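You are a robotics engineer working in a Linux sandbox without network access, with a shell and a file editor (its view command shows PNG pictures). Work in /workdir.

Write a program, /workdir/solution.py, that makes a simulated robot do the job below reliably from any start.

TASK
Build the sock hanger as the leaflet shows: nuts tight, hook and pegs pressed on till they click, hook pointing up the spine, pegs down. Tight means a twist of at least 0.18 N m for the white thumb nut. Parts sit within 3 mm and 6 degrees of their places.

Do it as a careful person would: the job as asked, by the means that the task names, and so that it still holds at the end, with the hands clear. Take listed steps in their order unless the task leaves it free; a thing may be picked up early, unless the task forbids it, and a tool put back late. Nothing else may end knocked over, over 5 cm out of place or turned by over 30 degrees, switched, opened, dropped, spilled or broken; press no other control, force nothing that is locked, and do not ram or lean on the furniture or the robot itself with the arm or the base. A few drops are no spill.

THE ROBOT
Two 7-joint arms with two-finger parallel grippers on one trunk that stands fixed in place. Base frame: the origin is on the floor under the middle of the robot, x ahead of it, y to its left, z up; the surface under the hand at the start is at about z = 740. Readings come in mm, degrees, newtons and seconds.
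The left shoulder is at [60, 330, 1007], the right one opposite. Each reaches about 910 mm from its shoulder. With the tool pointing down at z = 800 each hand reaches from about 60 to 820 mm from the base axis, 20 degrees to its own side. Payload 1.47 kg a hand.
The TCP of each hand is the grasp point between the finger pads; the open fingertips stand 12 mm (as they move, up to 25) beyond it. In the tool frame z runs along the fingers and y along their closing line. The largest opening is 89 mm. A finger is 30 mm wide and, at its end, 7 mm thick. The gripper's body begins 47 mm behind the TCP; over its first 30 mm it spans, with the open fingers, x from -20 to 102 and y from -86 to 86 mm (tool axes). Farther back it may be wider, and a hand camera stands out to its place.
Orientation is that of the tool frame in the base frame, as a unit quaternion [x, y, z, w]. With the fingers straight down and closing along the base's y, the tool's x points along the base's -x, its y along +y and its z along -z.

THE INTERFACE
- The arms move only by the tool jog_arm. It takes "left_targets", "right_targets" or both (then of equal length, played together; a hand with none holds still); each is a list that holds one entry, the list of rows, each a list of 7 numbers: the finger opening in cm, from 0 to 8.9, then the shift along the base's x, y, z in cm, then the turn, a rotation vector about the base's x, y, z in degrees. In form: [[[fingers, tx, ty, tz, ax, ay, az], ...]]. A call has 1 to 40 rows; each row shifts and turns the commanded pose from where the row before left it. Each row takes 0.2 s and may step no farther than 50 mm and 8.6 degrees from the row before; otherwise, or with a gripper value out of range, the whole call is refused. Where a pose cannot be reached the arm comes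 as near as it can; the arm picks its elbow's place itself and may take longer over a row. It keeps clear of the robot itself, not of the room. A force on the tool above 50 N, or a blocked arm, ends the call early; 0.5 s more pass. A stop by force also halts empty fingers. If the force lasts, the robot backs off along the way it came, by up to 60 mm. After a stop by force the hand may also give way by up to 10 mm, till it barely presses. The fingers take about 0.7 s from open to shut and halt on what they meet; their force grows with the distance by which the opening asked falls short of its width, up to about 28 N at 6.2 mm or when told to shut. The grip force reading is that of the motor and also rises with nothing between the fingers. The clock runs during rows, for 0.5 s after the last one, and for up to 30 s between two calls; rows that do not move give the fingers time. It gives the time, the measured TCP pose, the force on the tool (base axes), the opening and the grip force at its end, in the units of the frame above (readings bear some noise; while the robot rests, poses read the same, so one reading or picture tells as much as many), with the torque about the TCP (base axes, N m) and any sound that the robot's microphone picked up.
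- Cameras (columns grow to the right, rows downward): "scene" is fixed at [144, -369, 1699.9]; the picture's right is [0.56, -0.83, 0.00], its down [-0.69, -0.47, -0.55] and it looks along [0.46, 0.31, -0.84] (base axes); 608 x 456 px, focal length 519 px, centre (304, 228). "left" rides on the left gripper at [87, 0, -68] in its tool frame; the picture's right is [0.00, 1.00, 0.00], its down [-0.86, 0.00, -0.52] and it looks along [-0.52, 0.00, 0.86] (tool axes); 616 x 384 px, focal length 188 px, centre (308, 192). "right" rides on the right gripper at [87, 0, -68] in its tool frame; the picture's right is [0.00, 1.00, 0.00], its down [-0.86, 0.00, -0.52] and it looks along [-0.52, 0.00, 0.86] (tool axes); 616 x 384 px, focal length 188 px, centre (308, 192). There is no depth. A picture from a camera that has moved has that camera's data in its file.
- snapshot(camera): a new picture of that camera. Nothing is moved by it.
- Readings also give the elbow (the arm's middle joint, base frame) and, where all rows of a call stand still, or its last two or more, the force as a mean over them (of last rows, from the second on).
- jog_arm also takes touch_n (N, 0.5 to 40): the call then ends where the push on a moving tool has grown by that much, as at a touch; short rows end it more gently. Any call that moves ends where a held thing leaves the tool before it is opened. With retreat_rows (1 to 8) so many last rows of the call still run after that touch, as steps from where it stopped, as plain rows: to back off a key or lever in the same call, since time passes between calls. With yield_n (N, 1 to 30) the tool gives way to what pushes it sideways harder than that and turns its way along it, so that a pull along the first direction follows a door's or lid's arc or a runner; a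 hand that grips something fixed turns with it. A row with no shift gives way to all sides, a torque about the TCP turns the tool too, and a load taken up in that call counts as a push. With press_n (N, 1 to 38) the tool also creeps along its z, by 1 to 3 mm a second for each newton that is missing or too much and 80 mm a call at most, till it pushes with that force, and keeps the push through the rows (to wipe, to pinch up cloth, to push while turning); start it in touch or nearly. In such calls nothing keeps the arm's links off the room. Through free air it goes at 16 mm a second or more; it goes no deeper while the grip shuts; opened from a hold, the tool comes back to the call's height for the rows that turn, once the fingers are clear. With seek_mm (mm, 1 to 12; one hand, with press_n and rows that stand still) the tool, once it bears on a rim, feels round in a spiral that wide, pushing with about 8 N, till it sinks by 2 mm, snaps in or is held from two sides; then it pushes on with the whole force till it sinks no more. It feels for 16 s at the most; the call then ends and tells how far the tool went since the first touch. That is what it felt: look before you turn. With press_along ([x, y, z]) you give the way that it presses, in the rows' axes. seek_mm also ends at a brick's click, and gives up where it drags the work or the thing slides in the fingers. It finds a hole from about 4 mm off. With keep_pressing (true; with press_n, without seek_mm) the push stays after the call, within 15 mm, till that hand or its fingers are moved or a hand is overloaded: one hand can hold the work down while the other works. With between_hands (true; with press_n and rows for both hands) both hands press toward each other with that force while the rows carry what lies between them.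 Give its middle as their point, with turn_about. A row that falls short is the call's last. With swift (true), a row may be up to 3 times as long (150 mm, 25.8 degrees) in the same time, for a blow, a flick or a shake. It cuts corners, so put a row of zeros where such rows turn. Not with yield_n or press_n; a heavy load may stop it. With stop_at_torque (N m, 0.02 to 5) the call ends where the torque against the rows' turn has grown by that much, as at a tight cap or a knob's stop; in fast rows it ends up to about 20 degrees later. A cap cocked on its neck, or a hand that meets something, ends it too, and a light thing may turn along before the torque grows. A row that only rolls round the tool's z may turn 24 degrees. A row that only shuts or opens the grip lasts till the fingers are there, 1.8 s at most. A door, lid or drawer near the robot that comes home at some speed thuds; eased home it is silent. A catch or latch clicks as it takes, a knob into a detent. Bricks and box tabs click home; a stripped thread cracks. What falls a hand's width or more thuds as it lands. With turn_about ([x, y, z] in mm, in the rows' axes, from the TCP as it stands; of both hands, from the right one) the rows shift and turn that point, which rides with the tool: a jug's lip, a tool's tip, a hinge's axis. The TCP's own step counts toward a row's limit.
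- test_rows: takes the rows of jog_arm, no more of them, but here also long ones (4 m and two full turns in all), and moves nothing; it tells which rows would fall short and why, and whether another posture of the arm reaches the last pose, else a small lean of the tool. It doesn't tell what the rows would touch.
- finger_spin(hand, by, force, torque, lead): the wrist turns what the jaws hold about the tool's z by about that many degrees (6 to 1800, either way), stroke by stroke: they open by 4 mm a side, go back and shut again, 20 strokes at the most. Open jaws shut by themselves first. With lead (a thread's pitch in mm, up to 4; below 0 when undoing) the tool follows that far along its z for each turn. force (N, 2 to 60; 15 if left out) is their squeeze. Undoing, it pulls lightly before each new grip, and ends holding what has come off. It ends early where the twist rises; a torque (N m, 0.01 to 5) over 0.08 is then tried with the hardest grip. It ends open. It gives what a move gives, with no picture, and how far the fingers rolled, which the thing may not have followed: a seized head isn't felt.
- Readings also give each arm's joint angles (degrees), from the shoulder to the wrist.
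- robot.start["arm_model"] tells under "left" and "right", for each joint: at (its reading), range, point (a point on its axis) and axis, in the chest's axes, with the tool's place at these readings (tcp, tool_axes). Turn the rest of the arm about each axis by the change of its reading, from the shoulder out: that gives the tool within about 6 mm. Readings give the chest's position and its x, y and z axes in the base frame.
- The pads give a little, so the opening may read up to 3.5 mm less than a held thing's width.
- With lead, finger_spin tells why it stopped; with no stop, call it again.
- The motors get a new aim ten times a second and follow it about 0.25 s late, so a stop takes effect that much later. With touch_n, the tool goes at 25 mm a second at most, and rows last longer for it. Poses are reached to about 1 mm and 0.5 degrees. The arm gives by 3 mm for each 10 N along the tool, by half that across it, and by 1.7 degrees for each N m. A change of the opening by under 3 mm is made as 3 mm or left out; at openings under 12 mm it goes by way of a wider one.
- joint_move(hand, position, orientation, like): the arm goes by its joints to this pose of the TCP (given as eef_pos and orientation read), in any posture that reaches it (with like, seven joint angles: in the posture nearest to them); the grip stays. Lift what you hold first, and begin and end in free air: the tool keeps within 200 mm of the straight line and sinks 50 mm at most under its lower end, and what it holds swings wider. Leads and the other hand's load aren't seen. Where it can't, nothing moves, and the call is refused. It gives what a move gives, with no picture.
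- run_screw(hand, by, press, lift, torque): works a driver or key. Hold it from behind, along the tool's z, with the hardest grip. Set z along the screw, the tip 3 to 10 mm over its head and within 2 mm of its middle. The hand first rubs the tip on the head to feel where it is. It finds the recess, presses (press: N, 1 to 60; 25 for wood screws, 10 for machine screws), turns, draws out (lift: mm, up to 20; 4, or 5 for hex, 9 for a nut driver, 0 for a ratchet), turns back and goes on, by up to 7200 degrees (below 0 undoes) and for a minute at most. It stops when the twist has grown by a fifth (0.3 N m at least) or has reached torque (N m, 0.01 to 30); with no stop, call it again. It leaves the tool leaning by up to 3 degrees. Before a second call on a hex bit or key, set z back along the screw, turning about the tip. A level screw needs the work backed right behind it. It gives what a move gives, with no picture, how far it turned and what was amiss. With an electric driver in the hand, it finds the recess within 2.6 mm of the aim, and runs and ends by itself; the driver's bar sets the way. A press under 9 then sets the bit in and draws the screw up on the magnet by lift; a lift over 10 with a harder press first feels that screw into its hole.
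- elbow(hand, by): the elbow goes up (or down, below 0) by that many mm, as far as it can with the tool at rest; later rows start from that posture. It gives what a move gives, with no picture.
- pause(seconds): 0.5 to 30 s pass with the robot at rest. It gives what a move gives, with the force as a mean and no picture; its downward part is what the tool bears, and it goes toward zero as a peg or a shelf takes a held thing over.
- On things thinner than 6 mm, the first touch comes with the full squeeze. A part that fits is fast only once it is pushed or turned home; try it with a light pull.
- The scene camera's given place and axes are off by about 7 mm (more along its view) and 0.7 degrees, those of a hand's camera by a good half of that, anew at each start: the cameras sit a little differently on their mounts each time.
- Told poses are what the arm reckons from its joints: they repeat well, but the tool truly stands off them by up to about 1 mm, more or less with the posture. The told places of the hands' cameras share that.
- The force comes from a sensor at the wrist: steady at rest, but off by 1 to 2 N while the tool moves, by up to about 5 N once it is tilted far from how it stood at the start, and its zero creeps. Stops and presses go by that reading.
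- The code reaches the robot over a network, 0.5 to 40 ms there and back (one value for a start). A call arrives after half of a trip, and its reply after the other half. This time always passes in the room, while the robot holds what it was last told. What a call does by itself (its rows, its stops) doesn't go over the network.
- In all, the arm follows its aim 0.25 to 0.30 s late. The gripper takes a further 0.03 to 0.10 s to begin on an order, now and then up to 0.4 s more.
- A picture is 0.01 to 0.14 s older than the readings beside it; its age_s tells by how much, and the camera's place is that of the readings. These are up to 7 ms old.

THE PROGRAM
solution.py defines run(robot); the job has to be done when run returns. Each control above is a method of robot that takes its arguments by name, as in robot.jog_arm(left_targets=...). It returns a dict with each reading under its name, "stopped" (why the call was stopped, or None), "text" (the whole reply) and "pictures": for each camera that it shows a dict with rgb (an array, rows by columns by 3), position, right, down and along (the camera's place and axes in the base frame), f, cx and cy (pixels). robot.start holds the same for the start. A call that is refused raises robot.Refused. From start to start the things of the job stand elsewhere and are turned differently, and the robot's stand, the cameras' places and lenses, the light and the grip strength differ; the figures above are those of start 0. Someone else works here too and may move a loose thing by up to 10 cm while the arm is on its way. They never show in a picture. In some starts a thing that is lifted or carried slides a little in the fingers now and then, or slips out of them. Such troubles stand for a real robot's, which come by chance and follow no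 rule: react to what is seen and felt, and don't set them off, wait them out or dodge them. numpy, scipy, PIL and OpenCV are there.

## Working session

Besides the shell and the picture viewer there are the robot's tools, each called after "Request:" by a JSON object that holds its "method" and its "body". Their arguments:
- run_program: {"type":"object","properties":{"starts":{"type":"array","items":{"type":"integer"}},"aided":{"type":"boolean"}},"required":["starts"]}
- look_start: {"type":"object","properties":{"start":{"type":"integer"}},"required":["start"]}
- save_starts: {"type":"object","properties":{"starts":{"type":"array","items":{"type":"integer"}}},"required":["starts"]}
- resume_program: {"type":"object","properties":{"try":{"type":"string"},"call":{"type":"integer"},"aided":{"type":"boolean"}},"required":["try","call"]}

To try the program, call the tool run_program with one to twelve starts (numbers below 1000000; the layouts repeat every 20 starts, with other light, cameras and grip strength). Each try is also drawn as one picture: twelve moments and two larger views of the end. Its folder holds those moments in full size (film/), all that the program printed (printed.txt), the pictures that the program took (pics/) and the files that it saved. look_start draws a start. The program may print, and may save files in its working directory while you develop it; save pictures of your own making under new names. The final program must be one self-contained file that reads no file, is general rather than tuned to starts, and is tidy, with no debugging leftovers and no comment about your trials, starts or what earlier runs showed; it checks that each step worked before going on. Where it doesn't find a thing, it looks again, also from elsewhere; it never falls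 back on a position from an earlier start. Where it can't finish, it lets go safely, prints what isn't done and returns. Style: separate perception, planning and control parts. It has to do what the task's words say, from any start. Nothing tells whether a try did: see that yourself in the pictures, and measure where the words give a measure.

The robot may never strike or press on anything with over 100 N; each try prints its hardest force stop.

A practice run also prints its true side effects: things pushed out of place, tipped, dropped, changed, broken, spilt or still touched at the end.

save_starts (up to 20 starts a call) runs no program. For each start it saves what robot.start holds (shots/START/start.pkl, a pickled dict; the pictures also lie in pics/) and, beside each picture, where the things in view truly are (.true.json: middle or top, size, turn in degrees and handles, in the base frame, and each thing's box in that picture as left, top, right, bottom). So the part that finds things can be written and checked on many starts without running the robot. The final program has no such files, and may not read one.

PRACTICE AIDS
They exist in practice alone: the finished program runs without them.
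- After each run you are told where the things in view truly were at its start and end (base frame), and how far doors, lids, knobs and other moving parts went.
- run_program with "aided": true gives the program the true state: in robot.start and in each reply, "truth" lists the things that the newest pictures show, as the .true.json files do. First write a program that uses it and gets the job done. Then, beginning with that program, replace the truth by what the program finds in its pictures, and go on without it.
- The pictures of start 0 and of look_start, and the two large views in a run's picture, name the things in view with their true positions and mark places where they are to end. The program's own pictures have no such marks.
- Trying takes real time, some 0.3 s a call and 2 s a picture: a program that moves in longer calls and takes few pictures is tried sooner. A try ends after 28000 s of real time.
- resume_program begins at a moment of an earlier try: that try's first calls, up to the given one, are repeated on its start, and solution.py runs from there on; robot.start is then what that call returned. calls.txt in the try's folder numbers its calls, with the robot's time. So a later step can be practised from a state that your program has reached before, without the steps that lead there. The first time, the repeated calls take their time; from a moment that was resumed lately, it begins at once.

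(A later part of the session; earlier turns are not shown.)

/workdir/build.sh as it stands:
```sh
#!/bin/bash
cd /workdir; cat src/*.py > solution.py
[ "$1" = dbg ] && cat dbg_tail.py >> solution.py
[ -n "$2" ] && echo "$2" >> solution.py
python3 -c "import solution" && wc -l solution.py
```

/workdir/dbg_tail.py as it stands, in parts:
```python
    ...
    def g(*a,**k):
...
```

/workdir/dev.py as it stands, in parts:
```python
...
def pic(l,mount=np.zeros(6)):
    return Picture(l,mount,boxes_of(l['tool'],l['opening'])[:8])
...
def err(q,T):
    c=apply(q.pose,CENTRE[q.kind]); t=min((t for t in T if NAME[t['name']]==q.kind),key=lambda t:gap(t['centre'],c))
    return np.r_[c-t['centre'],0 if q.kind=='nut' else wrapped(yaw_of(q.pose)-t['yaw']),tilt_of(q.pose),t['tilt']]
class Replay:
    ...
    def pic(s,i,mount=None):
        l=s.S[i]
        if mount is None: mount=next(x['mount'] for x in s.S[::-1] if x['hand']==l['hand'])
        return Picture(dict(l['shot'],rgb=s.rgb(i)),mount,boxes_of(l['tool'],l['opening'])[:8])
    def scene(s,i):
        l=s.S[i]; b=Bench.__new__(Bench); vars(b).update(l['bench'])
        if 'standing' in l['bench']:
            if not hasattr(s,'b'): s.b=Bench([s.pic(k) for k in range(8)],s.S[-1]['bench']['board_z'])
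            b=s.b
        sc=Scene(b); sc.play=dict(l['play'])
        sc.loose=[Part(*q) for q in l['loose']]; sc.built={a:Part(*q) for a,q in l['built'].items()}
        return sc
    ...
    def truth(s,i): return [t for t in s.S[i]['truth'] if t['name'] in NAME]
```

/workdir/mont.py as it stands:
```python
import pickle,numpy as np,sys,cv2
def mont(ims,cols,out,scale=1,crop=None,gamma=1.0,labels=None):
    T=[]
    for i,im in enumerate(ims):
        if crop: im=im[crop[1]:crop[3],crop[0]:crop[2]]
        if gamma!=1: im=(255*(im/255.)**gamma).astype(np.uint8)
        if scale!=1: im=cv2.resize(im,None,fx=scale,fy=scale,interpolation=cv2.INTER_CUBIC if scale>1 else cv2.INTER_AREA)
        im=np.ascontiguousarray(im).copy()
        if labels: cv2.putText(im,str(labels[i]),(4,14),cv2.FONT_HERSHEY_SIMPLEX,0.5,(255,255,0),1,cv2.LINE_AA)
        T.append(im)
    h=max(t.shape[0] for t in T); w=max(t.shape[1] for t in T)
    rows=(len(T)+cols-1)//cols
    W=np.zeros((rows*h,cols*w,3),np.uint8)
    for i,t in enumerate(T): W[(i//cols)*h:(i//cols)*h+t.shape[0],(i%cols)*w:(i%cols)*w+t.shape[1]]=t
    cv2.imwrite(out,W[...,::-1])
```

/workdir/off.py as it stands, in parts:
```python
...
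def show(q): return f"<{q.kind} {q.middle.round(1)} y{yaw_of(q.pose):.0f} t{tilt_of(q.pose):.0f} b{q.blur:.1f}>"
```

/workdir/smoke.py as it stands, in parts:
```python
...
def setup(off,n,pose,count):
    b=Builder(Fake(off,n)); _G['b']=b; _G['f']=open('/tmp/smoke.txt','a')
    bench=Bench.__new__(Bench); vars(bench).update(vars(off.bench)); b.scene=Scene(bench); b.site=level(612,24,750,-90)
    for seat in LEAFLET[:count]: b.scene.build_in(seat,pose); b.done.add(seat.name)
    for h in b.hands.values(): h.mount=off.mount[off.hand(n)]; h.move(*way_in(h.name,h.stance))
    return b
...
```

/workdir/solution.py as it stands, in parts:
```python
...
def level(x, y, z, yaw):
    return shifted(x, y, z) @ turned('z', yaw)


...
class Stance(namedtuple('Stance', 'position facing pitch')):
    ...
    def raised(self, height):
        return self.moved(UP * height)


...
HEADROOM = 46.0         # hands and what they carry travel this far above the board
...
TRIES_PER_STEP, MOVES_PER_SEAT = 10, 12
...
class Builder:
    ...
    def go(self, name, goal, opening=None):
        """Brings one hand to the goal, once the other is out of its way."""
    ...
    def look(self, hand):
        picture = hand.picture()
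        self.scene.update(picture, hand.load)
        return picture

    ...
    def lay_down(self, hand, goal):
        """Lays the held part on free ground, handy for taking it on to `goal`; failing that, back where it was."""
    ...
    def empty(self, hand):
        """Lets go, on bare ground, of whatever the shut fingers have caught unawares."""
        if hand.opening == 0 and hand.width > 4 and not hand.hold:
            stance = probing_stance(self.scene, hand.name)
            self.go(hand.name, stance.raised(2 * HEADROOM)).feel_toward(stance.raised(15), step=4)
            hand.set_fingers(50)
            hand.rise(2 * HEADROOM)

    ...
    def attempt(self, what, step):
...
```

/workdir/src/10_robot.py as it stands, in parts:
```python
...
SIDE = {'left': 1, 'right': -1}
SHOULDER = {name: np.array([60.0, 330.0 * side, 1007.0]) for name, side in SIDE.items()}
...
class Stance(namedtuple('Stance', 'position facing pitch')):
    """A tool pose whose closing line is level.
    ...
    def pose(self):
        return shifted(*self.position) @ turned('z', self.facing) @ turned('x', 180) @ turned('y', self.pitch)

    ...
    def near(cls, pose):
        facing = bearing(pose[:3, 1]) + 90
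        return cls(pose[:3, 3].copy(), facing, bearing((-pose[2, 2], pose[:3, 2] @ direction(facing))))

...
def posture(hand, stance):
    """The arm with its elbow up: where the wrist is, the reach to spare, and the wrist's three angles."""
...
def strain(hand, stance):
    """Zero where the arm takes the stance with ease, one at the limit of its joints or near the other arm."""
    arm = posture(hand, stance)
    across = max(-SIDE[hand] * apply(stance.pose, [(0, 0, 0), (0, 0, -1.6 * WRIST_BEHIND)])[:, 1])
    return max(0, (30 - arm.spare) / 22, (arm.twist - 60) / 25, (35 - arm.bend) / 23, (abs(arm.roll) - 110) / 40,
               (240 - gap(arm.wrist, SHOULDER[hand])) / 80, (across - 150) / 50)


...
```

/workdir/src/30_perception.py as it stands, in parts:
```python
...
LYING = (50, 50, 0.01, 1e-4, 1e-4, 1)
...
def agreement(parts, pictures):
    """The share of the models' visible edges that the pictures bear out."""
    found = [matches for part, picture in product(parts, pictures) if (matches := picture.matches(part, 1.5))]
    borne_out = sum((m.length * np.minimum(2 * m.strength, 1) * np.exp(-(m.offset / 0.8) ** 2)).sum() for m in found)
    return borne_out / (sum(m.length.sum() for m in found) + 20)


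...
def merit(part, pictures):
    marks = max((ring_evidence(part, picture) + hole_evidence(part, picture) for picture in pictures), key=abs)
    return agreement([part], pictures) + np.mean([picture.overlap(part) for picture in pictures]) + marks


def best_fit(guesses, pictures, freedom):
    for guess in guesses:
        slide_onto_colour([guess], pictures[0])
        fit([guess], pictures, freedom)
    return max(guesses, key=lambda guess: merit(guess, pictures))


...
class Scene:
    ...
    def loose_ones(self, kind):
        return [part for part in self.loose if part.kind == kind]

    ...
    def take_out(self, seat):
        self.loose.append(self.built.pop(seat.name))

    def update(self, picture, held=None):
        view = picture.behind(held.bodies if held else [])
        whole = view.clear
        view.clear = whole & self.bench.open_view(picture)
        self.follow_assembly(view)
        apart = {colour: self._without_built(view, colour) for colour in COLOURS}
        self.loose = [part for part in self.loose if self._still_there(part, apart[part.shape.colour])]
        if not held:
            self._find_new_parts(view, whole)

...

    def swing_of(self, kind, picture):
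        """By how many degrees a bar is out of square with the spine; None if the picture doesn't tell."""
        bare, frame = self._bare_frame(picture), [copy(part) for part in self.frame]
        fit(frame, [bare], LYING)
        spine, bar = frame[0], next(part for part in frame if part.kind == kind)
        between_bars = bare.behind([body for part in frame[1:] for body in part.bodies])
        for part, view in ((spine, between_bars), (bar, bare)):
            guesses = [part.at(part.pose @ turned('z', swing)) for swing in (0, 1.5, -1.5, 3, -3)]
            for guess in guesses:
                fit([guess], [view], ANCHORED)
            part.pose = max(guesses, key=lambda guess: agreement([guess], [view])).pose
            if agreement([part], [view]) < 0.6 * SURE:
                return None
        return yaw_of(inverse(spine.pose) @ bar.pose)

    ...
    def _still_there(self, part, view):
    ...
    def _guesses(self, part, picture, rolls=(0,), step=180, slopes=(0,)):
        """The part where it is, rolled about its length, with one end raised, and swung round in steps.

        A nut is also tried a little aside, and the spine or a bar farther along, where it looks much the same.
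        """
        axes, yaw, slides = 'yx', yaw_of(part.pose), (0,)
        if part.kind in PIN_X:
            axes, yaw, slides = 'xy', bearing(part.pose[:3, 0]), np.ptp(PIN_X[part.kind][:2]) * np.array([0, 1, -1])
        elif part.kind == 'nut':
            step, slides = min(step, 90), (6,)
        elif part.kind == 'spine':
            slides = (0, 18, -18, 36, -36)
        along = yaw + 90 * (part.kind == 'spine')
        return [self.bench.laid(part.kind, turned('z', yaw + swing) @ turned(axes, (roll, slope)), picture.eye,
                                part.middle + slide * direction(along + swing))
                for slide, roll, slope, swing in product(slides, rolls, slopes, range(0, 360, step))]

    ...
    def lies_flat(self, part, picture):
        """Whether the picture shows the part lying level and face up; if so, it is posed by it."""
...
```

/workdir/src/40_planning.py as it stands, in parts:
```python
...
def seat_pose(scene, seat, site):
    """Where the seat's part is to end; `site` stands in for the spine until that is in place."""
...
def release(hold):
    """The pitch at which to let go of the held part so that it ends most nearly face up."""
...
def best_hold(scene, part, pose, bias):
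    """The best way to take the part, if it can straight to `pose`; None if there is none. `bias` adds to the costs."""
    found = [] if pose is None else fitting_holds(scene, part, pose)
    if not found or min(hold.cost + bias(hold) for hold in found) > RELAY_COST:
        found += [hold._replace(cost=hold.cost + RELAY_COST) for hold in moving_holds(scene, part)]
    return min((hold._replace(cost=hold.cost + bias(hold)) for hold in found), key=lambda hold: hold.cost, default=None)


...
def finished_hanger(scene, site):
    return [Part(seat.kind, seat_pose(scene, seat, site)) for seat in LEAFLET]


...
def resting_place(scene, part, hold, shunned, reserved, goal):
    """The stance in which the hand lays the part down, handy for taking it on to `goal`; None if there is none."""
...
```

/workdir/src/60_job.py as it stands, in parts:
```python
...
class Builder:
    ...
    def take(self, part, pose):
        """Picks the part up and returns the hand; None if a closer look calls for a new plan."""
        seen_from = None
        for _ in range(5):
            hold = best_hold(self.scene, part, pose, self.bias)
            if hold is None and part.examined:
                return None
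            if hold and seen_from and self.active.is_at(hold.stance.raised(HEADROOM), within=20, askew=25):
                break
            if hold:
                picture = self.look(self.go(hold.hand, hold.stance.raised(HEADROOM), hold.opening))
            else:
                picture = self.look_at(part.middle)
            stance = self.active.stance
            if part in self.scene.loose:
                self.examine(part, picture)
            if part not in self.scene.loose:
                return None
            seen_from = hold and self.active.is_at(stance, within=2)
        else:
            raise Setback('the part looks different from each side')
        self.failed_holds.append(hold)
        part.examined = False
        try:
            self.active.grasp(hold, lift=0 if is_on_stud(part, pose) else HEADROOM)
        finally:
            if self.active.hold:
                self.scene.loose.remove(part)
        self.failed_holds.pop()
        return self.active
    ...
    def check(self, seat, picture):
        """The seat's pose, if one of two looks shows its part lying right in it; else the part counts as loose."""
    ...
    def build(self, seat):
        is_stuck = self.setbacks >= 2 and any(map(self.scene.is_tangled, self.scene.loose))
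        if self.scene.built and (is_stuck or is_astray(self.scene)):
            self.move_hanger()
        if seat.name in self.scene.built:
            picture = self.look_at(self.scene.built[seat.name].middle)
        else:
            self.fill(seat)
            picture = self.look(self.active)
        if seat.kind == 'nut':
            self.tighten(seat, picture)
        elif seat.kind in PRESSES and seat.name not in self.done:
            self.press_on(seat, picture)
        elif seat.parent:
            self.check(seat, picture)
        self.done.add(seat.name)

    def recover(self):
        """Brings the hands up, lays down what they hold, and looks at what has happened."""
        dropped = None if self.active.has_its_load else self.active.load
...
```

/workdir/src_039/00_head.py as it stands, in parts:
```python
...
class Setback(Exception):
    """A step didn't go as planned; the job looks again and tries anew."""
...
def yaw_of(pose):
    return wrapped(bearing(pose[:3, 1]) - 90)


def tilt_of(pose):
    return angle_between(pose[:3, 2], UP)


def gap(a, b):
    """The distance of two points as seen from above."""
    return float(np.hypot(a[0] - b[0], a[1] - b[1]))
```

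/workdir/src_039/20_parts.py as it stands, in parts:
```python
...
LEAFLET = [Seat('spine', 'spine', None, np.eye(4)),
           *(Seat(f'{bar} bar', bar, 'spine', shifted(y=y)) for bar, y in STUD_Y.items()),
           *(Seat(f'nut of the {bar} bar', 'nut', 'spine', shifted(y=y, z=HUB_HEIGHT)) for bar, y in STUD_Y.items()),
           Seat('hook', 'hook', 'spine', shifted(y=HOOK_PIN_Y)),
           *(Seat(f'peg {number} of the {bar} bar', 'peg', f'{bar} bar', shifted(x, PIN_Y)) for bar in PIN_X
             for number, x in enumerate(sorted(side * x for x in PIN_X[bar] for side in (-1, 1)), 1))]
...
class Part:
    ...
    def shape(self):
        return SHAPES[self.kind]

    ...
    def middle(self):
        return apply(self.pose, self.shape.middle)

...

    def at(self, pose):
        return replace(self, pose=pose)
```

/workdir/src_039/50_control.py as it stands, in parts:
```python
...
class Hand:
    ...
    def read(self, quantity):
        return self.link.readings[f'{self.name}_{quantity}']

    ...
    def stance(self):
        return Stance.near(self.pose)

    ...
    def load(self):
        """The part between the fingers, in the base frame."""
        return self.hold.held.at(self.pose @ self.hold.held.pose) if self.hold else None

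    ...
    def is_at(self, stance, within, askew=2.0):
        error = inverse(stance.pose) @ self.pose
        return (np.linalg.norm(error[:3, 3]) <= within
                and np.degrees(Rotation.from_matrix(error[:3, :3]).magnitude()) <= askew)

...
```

```bash
cd /workdir && sed -n 1015,1032p runs/039_start112/trace.txt | cut -c1-200; python3 - <<'E'
exec(open('dev.py').read())
S=pickle.load(open('runs/039_start112/shots.pkl','rb'))
for i in range(152,161):
    print(i,[(q.middle.round().tolist(),round(yaw_of(q.pose)),round(q.blur,1)) for q in (Part(*q) for q in S[i]['loose']) if q.middle[1]<-280])
S=pickle.load(open('runs/039_start103/shots.pkl','rb'))
for i in range(71,78):
    L=[Part(*q) for q in S[i]['loose']]
    print(i,[(a.kind,a.middle.round().tolist(),b.middle.round().tolist()) for k,a in enumerate(L) for b in L[:k] if gap(a.middle,b.middle)<30])
E
grep -n -B14 "looks different" runs/039_start109/trace.txt | grep -v "jog_arm\|aim_at\|swing_to\|joint_move" | cut -c1-170 | head -40
```

```text
 1080.4   < press_on  -> None 
 1080.4 < build  -> None 
 1080.4 > build ( peg 2 of the long bar)
 1080.4   = next_part ( peg 2 of the long bar [556.0,-48.0,749.5,-90.0] ) -> (<peg [595,-395,745] y129 t0> [472.6,38.2,749.5,-90.2]) 
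 1080.4   > take ( <peg [595,-395,745] y129 t0> [472.6,38.2,749.5,-90.2])
 1084.9     #464 jog_arm left 13  [490.0,399.6,990.0] F [-0.2,-0.3,0.2] w 0.0 q [34,-10,-40,121,-7,67,-4]    
 1085.8     #465 jog_arm right 2  [490.5,-379.9,1001.9] F [0.7,0.6,-0.2] w 31.9 q [43,-12,-46,119,-9,69,1]    
 1085.8     > swing_to (right [490.5,-379.9,1001.9]f0p-0)
 1087.1       #466 joint_move right 0  [490.3,-380.2,1001.7] F [0.5,1.0,0.1] w 31.9 q [20,-9,-25,120,-4,69,-4]    
 1087.1     < swing_to  -> None 
 1091.8     #467 jog_arm right 21  [584.1,-403.6,812.3] F [0.4,0.8,-0.4] w 31.9 q [19,26,-29,113,18,45,121]    
 1091.8     #468 picture 90 right
 1091.8     scene  +<peg [655,-340,755] y-133 t0> err[-17.6,11.5,5.5,-175.5]tt9
 1091.8     > examine ( <peg [595,-396,745] y129 t0> )
 1091.8     < examine  -> None <peg [595,-396,745] y129 t0> err[-1.6,-0.8,-0.5,-0.5]tt0 agr0.66
 1091.8     > grasp (right <hold right g0 [585.5,-403.7,766.3]f-141p0 c0.7 fits>)
 1093.0       #469 jog_arm right 2  [585.3,-403.4,788.0] F [0.5,1.1,-0.6] w 31.9 q [18,29,-28,113,20,42,120]    
 1094.8         #470 jog_arm right 6 {'touch_n': 4} [586.0,-404.0,766.6] F [0.3,1.2,-0.3] w 31.9 q [17,32,-26,114,22,39,119]    
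152 [([672.0, -356.0, 745.0], 47, np.float64(1.5)), ([522.0, -348.0, 745.0], -139, np.float64(0.8)), ([655.0, -340.0, 755.0], -133, np.float64(2.4))]
153 [([672.0, -356.0, 745.0], 47, np.float64(1.5)), ([522.0, -348.0, 745.0], -139, np.float64(0.8)), ([655.0, -340.0, 755.0], -133, np.float64(2.4))]
154 [([672.0, -356.0, 745.0], 47, np.float64(1.5)), ([522.0, -348.0, 745.0], -139, np.float64(0.8)), ([655.0, -340.0, 755.0], -133, np.float64(2.4))]
155 [([672.0, -356.0, 745.0], 47, np.float64(1.5)), ([522.0, -348.0, 745.0], -139, np.float64(0.8)), ([655.0, -340.0, 755.0], -133, np.float64(2.4))]
156 [([672.0, -356.0, 745.0], 47, np.float64(1.5)), ([522.0, -348.0, 745.0], -139, np.float64(0.8)), ([655.0, -340.0, 755.0], -133, np.float64(2.4))]
157 [([672.0, -356.0, 745.0], 47, np.float64(1.5)), ([522.0, -348.0, 745.0], -139, np.float64(0.8)), ([655.0, -340.0, 755.0], -133, np.float64(2.4))]
158 [([672.0, -356.0, 745.0], 47, np.float64(1.5)), ([522.0, -348.0, 745.0], -139, np.float64(0.8)), ([655.0, -340.0, 755.0], -133, np.float64(2.4))]
159 [([674.0, -350.0, 745.0], 43, np.float64(1.2)), ([522.0, -348.0, 745.0], -139, np.float64(0.8)), ([673.0, -348.0, 745.0], 45, np.float64(1.2))]
160 [([674.0, -350.0, 745.0], 43, np.float64(1.2)), ([522.0, -348.0, 745.0], -139, np.float64(0.8)), ([673.0, -348.0, 745.0], 45, np.float64(1.2))]
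71 []
72 [('peg', [571.0, -46.0, 755.0], [570.0, -34.0, 755.0])]
73 [('peg', [574.0, -43.0, 755.0], [574.0, -40.0, 755.0])]
74 [('peg', [574.0, -43.0, 755.0], [574.0, -40.0, 755.0])]
75 [('peg', [574.0, -39.0, 755.0], [567.0, -37.0, 755.0])]
76 []
77 []
1348- 1381.9     > examine ( <peg [613,164,757] y135 t89> )
1349- 1381.9     < examine  -> None <peg [613,164,757] y134 t89> err[-1.2,0.2,-0.9,-91.5]tt90 agr0.51
1351- 1385.8     #610 picture 120 left
1352- 1385.8     > examine ( <peg [613,164,757] y134 t89> )
1353- 1385.8     < examine  -> None <peg [613,164,757] y135 t89> err[-1.6,0.4,-0.9,-90.2]tt90 agr0.52
1355- 1389.8     #612 picture 121 left
1356- 1389.8     > examine ( <peg [613,164,757] y135 t89> )
1357- 1389.8     < examine  -> None <peg [613,164,757] y134 t89> err[-1.0,0.5,-0.9,-91.3]tt90 agr0.48
1359- 1393.7     #614 picture 122 left
1360- 1393.7     > examine ( <peg [613,164,757] y134 t89> )
1361- 1393.7     < examine  -> None <peg [613,164,757] y135 t89> err[-1.5,0.3,-0.9,-90.3]tt90 agr0.52
1362: 1393.7   ! take the part looks different from each side
1363: 1393.7 ! build the part looks different from each side
--
1555- 1539.5     > examine ( <peg [613,164,757] y134 t89> )
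1556- 1539.5     < examine  -> None <peg [613,164,757] y135 t89> err[-1.6,0.0,-0.9,-90.5]tt90 agr0.51
1558- 1543.5     #703 picture 138 left
1559- 1543.5     > examine ( <peg [613,164,757] y135 t89> )
1560- 1543.5     < examine  -> None <peg [613,164,757] y134 t89> err[-1.2,-0.1,-0.9,-91.4]tt90 agr0.53
1562- 1547.4     #705 picture 139 left
1563- 1547.4     > examine ( <peg [613,164,757] y134 t89> )
1564- 1547.4     < examine  -> None <peg [613,164,757] y135 t89> err[-1.6,0.3,-0.9,-90.4]tt90 agr0.53
1566- 1551.3     #707 picture 140 left
1567- 1551.3     > examine ( <peg [613,164,757] y135 t89> )
1568- 1551.3     < examine  -> None <peg [613,165,757] y134 t89> err[-1.3,0.7,-0.9,-91.0]tt90 agr0.38
1569: 1551.3   ! take the part looks different from each side
1570: 1551.3 ! build the part looks different from each side
--
1594- 1571.5     > examine ( <peg [613,164,757] y133 t89> )
1595- 1571.5     < examine  -> None <peg [613,164,757] y135 t89> err[-1.7,0.3,-0.9,-90.2]tt90 agr0.55
1597- 1575.4     #720 picture 145 left
1598- 1575.4     > examine ( <peg [613,164,757] y135 t89> )
1599- 1575.4     < examine  -> None <peg [613,164,757] y134 t89> err[-1.2,0.2,-0.9,-91.2]tt90 agr0.51
1601- 1579.3     #722 picture 146 left
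1602- 1579.3     > examine ( <peg [613,164,757] y134 t89> )
1603- 1579.3     < examine  -> None <peg [613,164,757] y135 t89> err[-1.8,0.2,-0.9,-90.4]tt90 agr0.52
1605- 1583.2     #724 picture 147 left
1606- 1583.2     > examine ( <peg [613,164,757] y135 t89> )
1607- 1583.2     < examine  -> None <peg [613,164,757] y134 t89> err[-1.2,0.2,-0.9,-91.3]tt90 agr0.51
1608: 1583.2   ! take the part looks different from each side
```

```bash
cd /workdir && python3 - <<'E'
def sub(f,a,b):
    s=open(f).read(); assert s.count(a)==1,(f,a,s.count(a)); open(f,'w').write(s.replace(a,b))
R,P,PL,C,J='src/10_robot.py','src/30_perception.py','src/40_planning.py','src/50_control.py','src/60_job.py'
sub(P,"slides = (0, 18, -18, 36, -36)","slides = range(-36, 37, 9)")
sub(P,'''        self.loose = [part for part in self.loose if self._still_there(part, apart[part.shape.colour])]
''','''        seen = [part for part in self.loose if self._still_there(part, apart[part.shape.colour])]
        self.loose = [part for i, part in enumerate(seen) if not any(part.is_same(other) for other in seen[:i])]
''')
sub('src/20_parts.py','''    def at(self, pose):
''','''    def is_same(self, other):
        """Whether both take up the same space, so that one part must have been counted twice."""
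        return (self.kind == other.kind and gap(self.middle, other.middle) < 12
                and (cKDTree(other.cloud).query(self.cloud)[0] < 5).mean() > 0.7)

    def at(self, pose):
''')
sub(P,'''    def swing_of(self, kind, picture):
''','''    def is_reversed(self, part, picture):
        """Whether the picture shows the part lying the other way round than it is believed to."""
        return best_fit(self._guesses(part, picture), [picture], LYING).pose[:3, 1] @ part.pose[:3, 1] < 0

    def swing_of(self, kind, picture):
''')
sub(J,'''        elif seat.parent:
            self.check(seat, picture)
''','''        elif seat.parent:
            self.check(seat, picture)
        elif self.scene.is_reversed(self.scene.built[seat.name], picture):
            self.scene.take_out(seat)
            raise Setback('the part lies the wrong way round')
''')
sub(J,'''        for _ in range(5):
            hold = best_hold(self.scene, part, pose, self.bias)
''','''        for looks in range(5):
            hold, planned_for = best_hold(self.scene, part, pose, self.bias), part.hull
''')
sub(J,'''            seen_from = hold and self.active.is_at(stance, within=2)
''','''            seen_from = hold and self.active.is_at(stance, within=2)
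            if seen_from and looks > 1 and np.abs(part.hull - planned_for).max() < 2.5:
                break
''')
E
./build.sh && python3 unused.py; cat > t34.py <<'E'
import re
exec(open('dev.py').read())
cv2.setNumThreads(1)
R=Replay('runs/039_start115')
for i in (29,30,31):
    sc=R.scene(i); t=time.time(); p=R.pic(i); sc.update(p)
    for q in sc.loose_ones('spine'):
        f=sc.lies_flat(q,p) if i>=30 else None
        print(i,f,err(q,R.truth(i)),round(agreement([q],[p]),2),round(time.time()-t,1))
for d in sorted(glob.glob('runs/03[29]_*')):
    R=Replay(d); i=next(i for i,s in enumerate(R.S) if s['built']); sc=R.scene(i); p=R.pic(i); t=time.time(); sc.update(p); q=sc.built['spine']
    G=sc._guesses(q,p); best_fit(G,[p],LYING)
    m=[max([merit(g,[p]) for g in G if (g.pose[:3,1]@q.pose[:3,1]>0)==same]) for same in (True,False)]
    print(d,i,sc.is_reversed(q,p),np.round(m,2),round(time.time()-t,1))
    # loose spine examinations
    last=None
    for line in open(d+'/trace.txt'):
        if mm:=re.search(r'#\d+ picture (\d+)',line): last=int(mm[1])
        if '> examine ( <spine' in line:
            sc=R.scene(last); p=R.pic(last); sc.update(p)
            for q in sc.loose_ones('spine'):
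                q.examined=False; f=sc.lies_flat(q,p); print('     exam',last,f,err(q,R.truth(last)).round(1))
E
python3 t34.py
```

```text
2421 solution.py
[] []
29 None [29.44 -6.02  0.25 -0.26  0.    0.  ] 0.41 1.0
30 True [-0.03 -0.11  0.25 -0.26  0.    0.  ] 0.74 1.4
31 True [-0.05 -0.04  0.25 -0.29  0.    0.  ] 0.68 1.3
runs/032_start44 18 False [1.5 1.3] 1.0
     exam 17 True [-0.   0.3  0.7  0.4  0.   0. ]
runs/032_start48 21 False [1.75 1.52] 1.0
     exam 20 True [-1.2 -0.5  0.8 -0.4  0.   0. ]
runs/032_start60 17 False [1.42 1.3 ] 1.0
     exam 16 True [-0.5 -0.7  0.7 -0.1  0.   0. ]
runs/032_start61 18 False [1.53 1.37] 1.0
     exam 17 True [ 0.   1.1  0.9 -0.1  0.   0. ]
runs/032_start62 19 False [1.57 1.41] 1.0
     exam 18 True [-1.5  1.5 -0.3 -0.1  0.   0. ]
runs/032_start63 17 False [1.62 1.44] 1.1
     exam 16 True [ 0.6 -0.5  0.1 -0.2  0.   0. ]
runs/032_start65 18 False [1.43 1.23] 1.0
     exam 17 True [-0.3 -0.8  0.4  0.1  0.   0. ]
runs/032_start67 18 False [1.48 1.29] 0.9
     exam 17 True [-0.3 -0.8 -0.5 -0.1  0.   0. ]
runs/032_start69 17 False [1.57 1.4 ] 1.0
     exam 16 True [-0.1 -0.6  0.6  0.5  0.   0. ]
runs/032_start71 18 False [1.66 1.43] 0.9
     exam 17 True [1.1 0.6 0.4 0.1 0.  0. ]
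runs/032_start73 17 False [1.41 1.28] 0.9
     exam 16 True [-0.1  1.3  0.5 -0.2  0.   0. ]
runs/032_start76 26 False [1.43 1.29] 0.9
     exam 25 True [-1.  -0.7  0.   0.2  0.   0. ]
runs/039_start100 21 False [1.48 1.31] 1.1
     exam 16 True [0.5 0.1 0.8 0.  0.  0. ]
     exam 20 True [ 0.   0.4  0.8 -0.2  0.   0. ]
runs/039_start101 36 False [1.57 1.44] 1.0
     exam 21 True [-0.1 -0.1  1.  -0.2  0.   0. ]
     exam 25 False [  2.6  -4.6   6.  179.7   0.  113. ]
     exam 28 False [  0.1  -0.3   2.3 178.3 109.9 113. ]
     exam 31 False [  1.8   0.7   2.3 177.9 109.9 113. ]
     exam 34 False [ -0.5   0.8   0.1 179.2 110.4 113. ]
     exam 35 True [-1.   0.1  1.   0.3  0.   0. ]
runs/039_start103 17 False [1.49 1.33] 1.0
     exam 16 True [ 0.3 -0.   0.  -0.3  0.   0. ]
runs/039_start104 23 False [1.56 1.37] 1.0
     exam 18 True [-0.9  0.3  0.1  0.2  0.   0. ]
     exam 22 True [-0.7  0.4  0.1 -0.1  0.   0. ]
runs/039_start106 25 False [1.41 1.23] 1.0
     exam 17 True [ 0.6 -2.   0.7  0.4  0.   0. ]
     exam 20 True [-0.4 -1.3  0.7  0.5  0.   0. ]
     exam 24 True [ 0.6 -0.6  0.7  0.1  0.   0. ]
runs/039_start109 17 False [1.66 1.45] 1.0
     exam 16 True [-0.7  0.1  0.7  0.4  0.   0. ]
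runs/039_start112 17 False [1.4  1.25] 1.1
     exam 16 True [-1.1 -1.2  0.  -0.6  0.   0. ]
runs/039_start114 17 False [1.45 1.31] 1.1
     exam 16 True [-0.3 -0.5  0.8 -0.   0.   0. ]
runs/039_start115 32 True [1.47 1.56] 0.9
     exam 18 True [-0.8  0.3  0.2 -0.3  0.   0. ]
     exam 27 True [-0.7  0.2  0.2  0.   0.   0. ]
     exam 30 True [-0.  -0.1  0.2 -0.3  0.   0. ]
     exam 31 True [-0.1 -0.   0.2 -0.3  0.   0. ]
runs/039_start116 28 False [1.44 1.34] 1.0
     exam 24 True [-0.6 -0.6  0.2  0.2  0.   0. ]
     exam 27 True [-0.7 -0.6  0.2  0.1  0.   0. ]
runs/039_start118 25 False [1.46 1.3 ] 1.0
     exam 24 True [ 0.2  0.3  1.  -0.6  0.   0. ]
runs/039_start119 18 False [1.68 1.48] 1.0
     exam 17 True [ 0.9 -0.4  0.4  0.2  0.   0. ]
```

```bash
cd /workdir && cat > t35.py <<'E'
exec(open('dev.py').read())
def old(hand,stance):
    arm = posture(hand, stance)
    return max(0, (30 - arm.spare) / 22, (arm.twist - 60) / 25, (35 - arm.bend) / 23, (abs(arm.roll) - 110) / 40,
               (240 - gap(arm.wrist, SHOULDER[hand])) / 80, (-150 - stance.position[1] * SIDE[hand]) / 50)
n=0;k=0
for d in sorted(glob.glob('runs/03[29]_*')):
    S=pickle.load(open(d+'/shots.pkl','rb')); seen=set()
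    for i,s in enumerate(S):
        st=Stance.near(s['tool']); a,b=old(s['hand'],st),strain(s['hand'],st); n+=1
        key=(s['hand'],*(st.position/20).round())
        if b>=1>a and key not in seen: seen.add(key); k+=1; print(d[5:],i,s['hand'],st.position.round(),round(st.facing),round(st.pitch),round(a,2),round(b,2))
print(n,k)
R=Replay('runs/039_start112'); sc=R.scene(160); sc.update(R.pic(160)); print([(q.kind,q.middle.round()) for q in sc.loose])
R=Replay('runs/039_start101'); sc=R.scene(176); sc.update(R.pic(176)); q=sc.loose[0]; site=R.S[176]['site']
pose=seat_pose(sc,LEAFLET[-1],site); h=best_hold(sc,q,pose,lambda h:0); print(q.middle,h.hand,h.stance,h.cost,release(h))
sc.loose.remove(q); 
for sh in ([],):
    st=resting_place(sc,q,h,sh,finished_hanger(sc,site),pose[:3,3]); print(st)
    print(resting_place(sc,q,h,[st.position],finished_hanger(sc,site),pose[:3,3]))
R=Replay('runs/039_start106'); sc=R.scene(133); sc.update(R.pic(133)); q=next(q for q in sc.loose if tilt_of(q.pose)>100); site=R.S[133]['site']
h=best_hold(sc,q,seat_pose(sc,LEAFLET[8],site),lambda h:0); print(q.middle,h.hand,h.grip,h.stance,h.cost,release(h))
E
python3 t35.py
```

```text
032_start60 95 left [464. -76. 825.] -51 -25 0 1.1
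032_start60 96 left [413. -84. 824.] 249 -25 0 1.8
039_start100 120 left [464. -74. 826.] -51 -25 0 1.07
039_start100 121 left [413. -84. 825.] 249 -25 0 1.79
039_start101 146 left [356. -68. 825.] 245 -25 0 1.37
039_start101 147 left [408. -64. 825.] -55 -25 0 1.03
039_start104 128 left [502. -85. 825.] 53 42 0.41 2.89
039_start114 140 left [338. -52. 825.] -61 -25 0 1.0
4518 8
[('peg', array([ 674., -350.,  745.])), ('peg', array([ 522., -348.,  745.])), ('peg', array([513., -17., 761.]))]
[642.13  47.25 756.14] left Stance(position=array([645.88,  56.18, 781.65]), facing=-112.75746895223284, pitch=-30) 25.395203760677045 Release(cost=np.float64(15.04099699288131), pitch=75, tilt=0.0)
Stance(position=array([675.  , 202.13, 773.31]), facing=-90, pitch=75)
Stance(position=array([669.27, 338.62, 773.31]), facing=75, pitch=75)
[615.72 -24.55 764.94] right Grip(point=(0, -26, 6), across=array([0., 1., 0.]), width=64.3, below=6) Stance(position=array([616.1 , -28.21, 783.52]), facing=96.89628733459534, pitch=42) 24.134288396012376 Release(cost=np.float64(12.14598477139856), pitch=-25.0, tilt=90.00000000000001)
```

```bash
cd /workdir && ./build.sh && python3 unused.py && cat smoke.py | head -60 && timeout 400 python3 smoke.py 2>&1 | tail -30
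```

```text
2421 solution.py
[] []
import os,sys
exec(open('off.py').read())
o=Off('038_start119'); o18=Off('038_start118')
exec(open('solution.py').read())
start=pickle.load(open(sorted(glob.glob('shots/*/start.pkl'))[0],'rb'))
class Fake:
    class Refused(Exception): pass
    def __init__(s,off,n): s.start=dict(start); s.r=dict(start); s.off=off; s.n=n; s.grip=22.
    def out(s): s.r['stopped']=None; s.r['t']+=1; return dict(s.r)
    def pose(s,h): return pose_of(s.r[h+'_eef_pos'],Rotation.from_quat(s.r[h+'_orientation']).as_matrix())
    def put(s,h,p):
        s.r[h+'_eef_pos']=p[:3,3].tolist(); s.r[h+'_orientation']=Rotation.from_matrix(p[:3,:3]).as_quat().tolist()
        s.r[h+'_joint angles']=easy_joints(h,start['arm_model'][h],Stance.near(p)).tolist()
    def jog_arm(s,left_targets=None,right_targets=None,**k):
        h='left' if left_targets else 'right'; p=s.pose(h)
        for row in (left_targets or right_targets)[0]:
            p=nudged(p,np.r_[np.array(row[1:4])*10,np.radians(row[4:])])
            if k.get('touch_n') and p[2,3]<775.5: p[2,3]=775.5
        w=row[0]*10
        s.r[h+'_gripper_width']=max(w,s.grip) if (p[2,3]<780 or s.r[h+'_gripper_width']==s.grip) else w
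        s.put(h,p); return s.out()
    def joint_move(s,hand,position,orientation,like): s.put(hand,pose_of(position,Rotation.from_quat(orientation).as_matrix())); return s.out()
    def elbow(s,**k): return s.out()
    def snapshot(s,camera): s.r['pictures']={camera:s.off.shot(s.n)}; return s.out()
def setup(off,n,pose,count):
    b=Builder(Fake(off,n)); _G['b']=b; _G['f']=open('/tmp/smoke.txt','a')
    bench=Bench.__new__(Bench); vars(bench).update(vars(off.bench)); b.scene=Scene(bench); b.site=level(612,24,750,-90)
    for seat in LEAFLET[:count]: b.scene.build_in(seat,pose); b.done.add(seat.name)
    for h in b.hands.values(): h.mount=off.mount[off.hand(n)]; h.move(*way_in(h.name,h.stance))
    return b
open('/tmp/smoke.txt','w').close()
b=setup(o,550,level(662,-24,750,-104),5); print(is_astray(b.scene)); b.move_hanger()
b=setup(o18,824,level(553,2,750,-89),14); b.look(b.active); print([show(q) for q in b.scene.loose],[b.scene.is_tangled(q) for q in b.scene.loose]); b.move_hanger()
hand=b.active; q=b.scene.loose[0]; hand.hold=best_hold(b.scene,q,None,b.bias); b.scene.loose.remove(q); b.link.robot.r[hand.name+'_gripper_width']=0; b.link.readings[hand.name+'_gripper_width']=0
b.recover()
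b=setup(o,64,level(612,24,750,-90),0); b.recover()
b=setup(o18,822,level(553,2,750,-89),14); b.look(b.active); _rng(b); _D['shove']=14; b.link.robot.grip=19.
TRIES_PER_STEP=3; MOVES_PER_SEAT=2
print(b.attempt('x',partial(b.build,LEAFLET[14])))
Traceback (most recent call last):
  File "/workdir/smoke.py", line 32, in <module>
    b=setup(o,550,level(662,-24,750,-104),5); print(is_astray(b.scene)); b.move_hanger()
  File "/workdir/smoke.py", line 26, in setup
    b=Builder(Fake(off,n)); _G['b']=b; _G['f']=open('/tmp/smoke.txt','a')
                            ^^
NameError: name '_G' is not defined
```

```bash
cd /workdir && cat src/*.py dbg_tail.py > /tmp/sol_dbg.py && python3 - <<'E'
s=open('smoke.py').read().replace("open('solution.py')","open('/tmp/sol_dbg.py')")
s=s[:s.index("b=setup(o18,822")]
s+='''
b=setup(o18,822,level(553,2,750,-89),14); b.look(b.active); b.link.robot.grip=19.
TRIES_PER_STEP=3; MOVES_PER_SEAT=2
print(b.attempt('x',partial(b.build,LEAFLET[14])))
b=setup(o18,822,level(553,2,750,-89),14); b.look(b.active); h=b.hands['left']; h.opening=0; b.link.robot.grip=12.
b.link.robot.r['left_gripper_width']=b.link.readings['left_gripper_width']=12.; b.empty(h); print('emptied',h.width,h.stance)
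b=setup(o,64,level(612,24,750,-90),0); b.look(b.active); print([show(q) for q in b.scene.loose]); b.link.robot.grip=19.
q=b.scene.loose_ones('peg')[0]; hold=best_hold(b.scene,q,None,b.bias); h=b.go(hold.hand,hold.stance.raised(HEADROOM),hold.opening); h.hold=hold; b.scene.loose.remove(q); b.lay_down(h,q.middle); print('laid',h.stance,b.failed_spots)
'''
open('smoke.py','w').write(s)
E
timeout 500 python3 smoke.py 2>&1 | tail -30; grep -v "#\|swing_to" /tmp/smoke.txt | cut -c1-170 | tail -40
```

```text
True
['<peg [460.1 -77.9 755.6] y106 t0 b0.9>', '<peg [ 492.2 -193.8  755.6] y-73 t0 b1.9>'] [True, False]
x: the fingers did not close on the part
x: the fingers did not close on the part
x: the part has shifted in the fingers
False
emptied 50.0 Stance(position=array([540.  , 165.  , 881.55]), facing=-18.97040780848657, pitch=2.8638143893496518e-30)
['<peg [ 608.6 -117.2  755.6] y86 t0 b1.1>', '<peg [499.9 -70.2 755.6] y-95 t0 b0.8>', '<peg [624.5 -76.8 755.6] y-91 t0 b1.2>', '<peg [784.5 -64.6 745.6] y23 t0 b3.1>']
laid Stance(position=array([ 624.06, -159.06,  821.5 ]), facing=134.99999999999997, pitch=8.074468487824615e-06) []
   37.0   > move_hanger ()
   37.0     > look_over_site ()
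   39.0     < look_over_site  -> None 
   39.0     = choose_site () -> [556.0,120.0,750.0,-90.0] 
   39.0     = carrying_hold ( [556.0,120.0,750.0,-90.0]) -> <hold left g0 [535.0,1.7,776.1]f1p0 c0.4 relay> 
   41.0     = carrying_hold ( [556.0,120.0,750.0,-90.0]) -> <hold left g0 [535.0,1.7,776.1]f1p0 c0.4 relay> 
   42.0     > grasp (left <hold left g0 [535.0,1.7,776.1]f1p0 c0.4 relay>)
   44.0       = feel_toward (left [535.0,1.7,776.1]f1p0) -> 0.00 
   46.0     < grasp  -> None 
   46.0     > set_down (left [538.0,120.0,776.1]f-0p0)
   48.0       = feel_toward (left [538.0,120.0,773.1]f-0p0) -> 2.44 
   48.0     < set_down  -> True 
   49.0     = feel_toward (left [538.0,120.0,766.1]f-0p0) -> 9.44 
   51.0     > look_over_site ()
   53.0       scene  +<peg [538,-45,756] y-90 t0> +<peg [538,-102,756] y-90 t0> +<peg [452,-38,756] y-87 t0>
   53.0     < look_over_site  -> None 
   53.0   < move_hanger  -> None 
   53.0   = next_part ( peg 5 of the long bar [612.0,24.0,750.0,-90.0] ) -> (<peg [538,-45,756] y-90 t0> [479.0,35.0,750.0,-90.0]) 
   53.0   > take ( <peg [538,-45,756] y-90 t0> [479.0,35.0,750.0,-90.0])
   55.0     > examine ( <peg [538,-45,756] y-90 t0> )
   55.0     < examine  -> None <peg [538,-45,756] y-90 t0> agr0.66
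   55.0     > grasp (left <hold left g0 [550.7,-45.5,776.8]f-0p0 c0.1 fits>)
   57.0       = feel_toward (left [550.7,-45.5,776.8]f-0p0) -> 0.00 
   59.0     < grasp  -> None 
   59.0   < take  -> left 
   59.0   > put_in ( left peg 5 of the long bar)
   59.0     > line_up ( left peg 5 of the long bar)
   61.0       = refit_held (<peg [-13,-0,21] y-90 t180> [466.0,35.0,800.3,180.0] ) -> None 
   61.0     ! line_up the part has shifted in the fingers
   61.0   ! put_in the part has shifted in the fingers
   61.0 ! build the part has shifted in the fingers
    3.0 scene  +<peg [493,-195,756] y-74 t0> +<peg [458,-71,756] y-58 t0>
    6.0 = feel_toward (left [540.0,165.0,789.6]f-19p0) -> 0.00 
    3.0 scene  +<peg [609,-117,756] y86 t0> +<peg [500,-70,756] y-95 t0> +<peg [624,-77,756] y-91 t0> +<peg [784,-65,746] y23 t0>
    5.0 > lay_down ( right [608.65,-117.21,755.60])
    5.0   = resting_place ( <peg [609,-117,802] y86 t0> <hold right g0 [595.9,-116.3,776.8]f-4p0 c6.6 relay> () (<spine [612,24,764] y-90 t0> <short [632,24,757] y-90 t0>
    6.0   > set_down (right [624.1,-159.1,776.8]f135p0)
    8.0     = feel_toward (right [624.1,-159.1,773.8]f135p0) -> 1.70 
    8.0   < set_down  -> True 
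   10.0 < lay_down  -> None 
```

```bash
cd /workdir && ./build.sh && python3 unused.py && rm -rf src_040 && cp -r src src_040 && cp solution.py solution_040.py && grep -c "DRILL\|_log\|truth\|pickle\|open(" solution.py; tail -5 solution.py
```

```text
2421 solution.py
[] []
0
        print('Not done: ' + ', '.join(undone) if undone else 'The sock hanger is built.')


def run(robot):
    Builder(robot).run()
```

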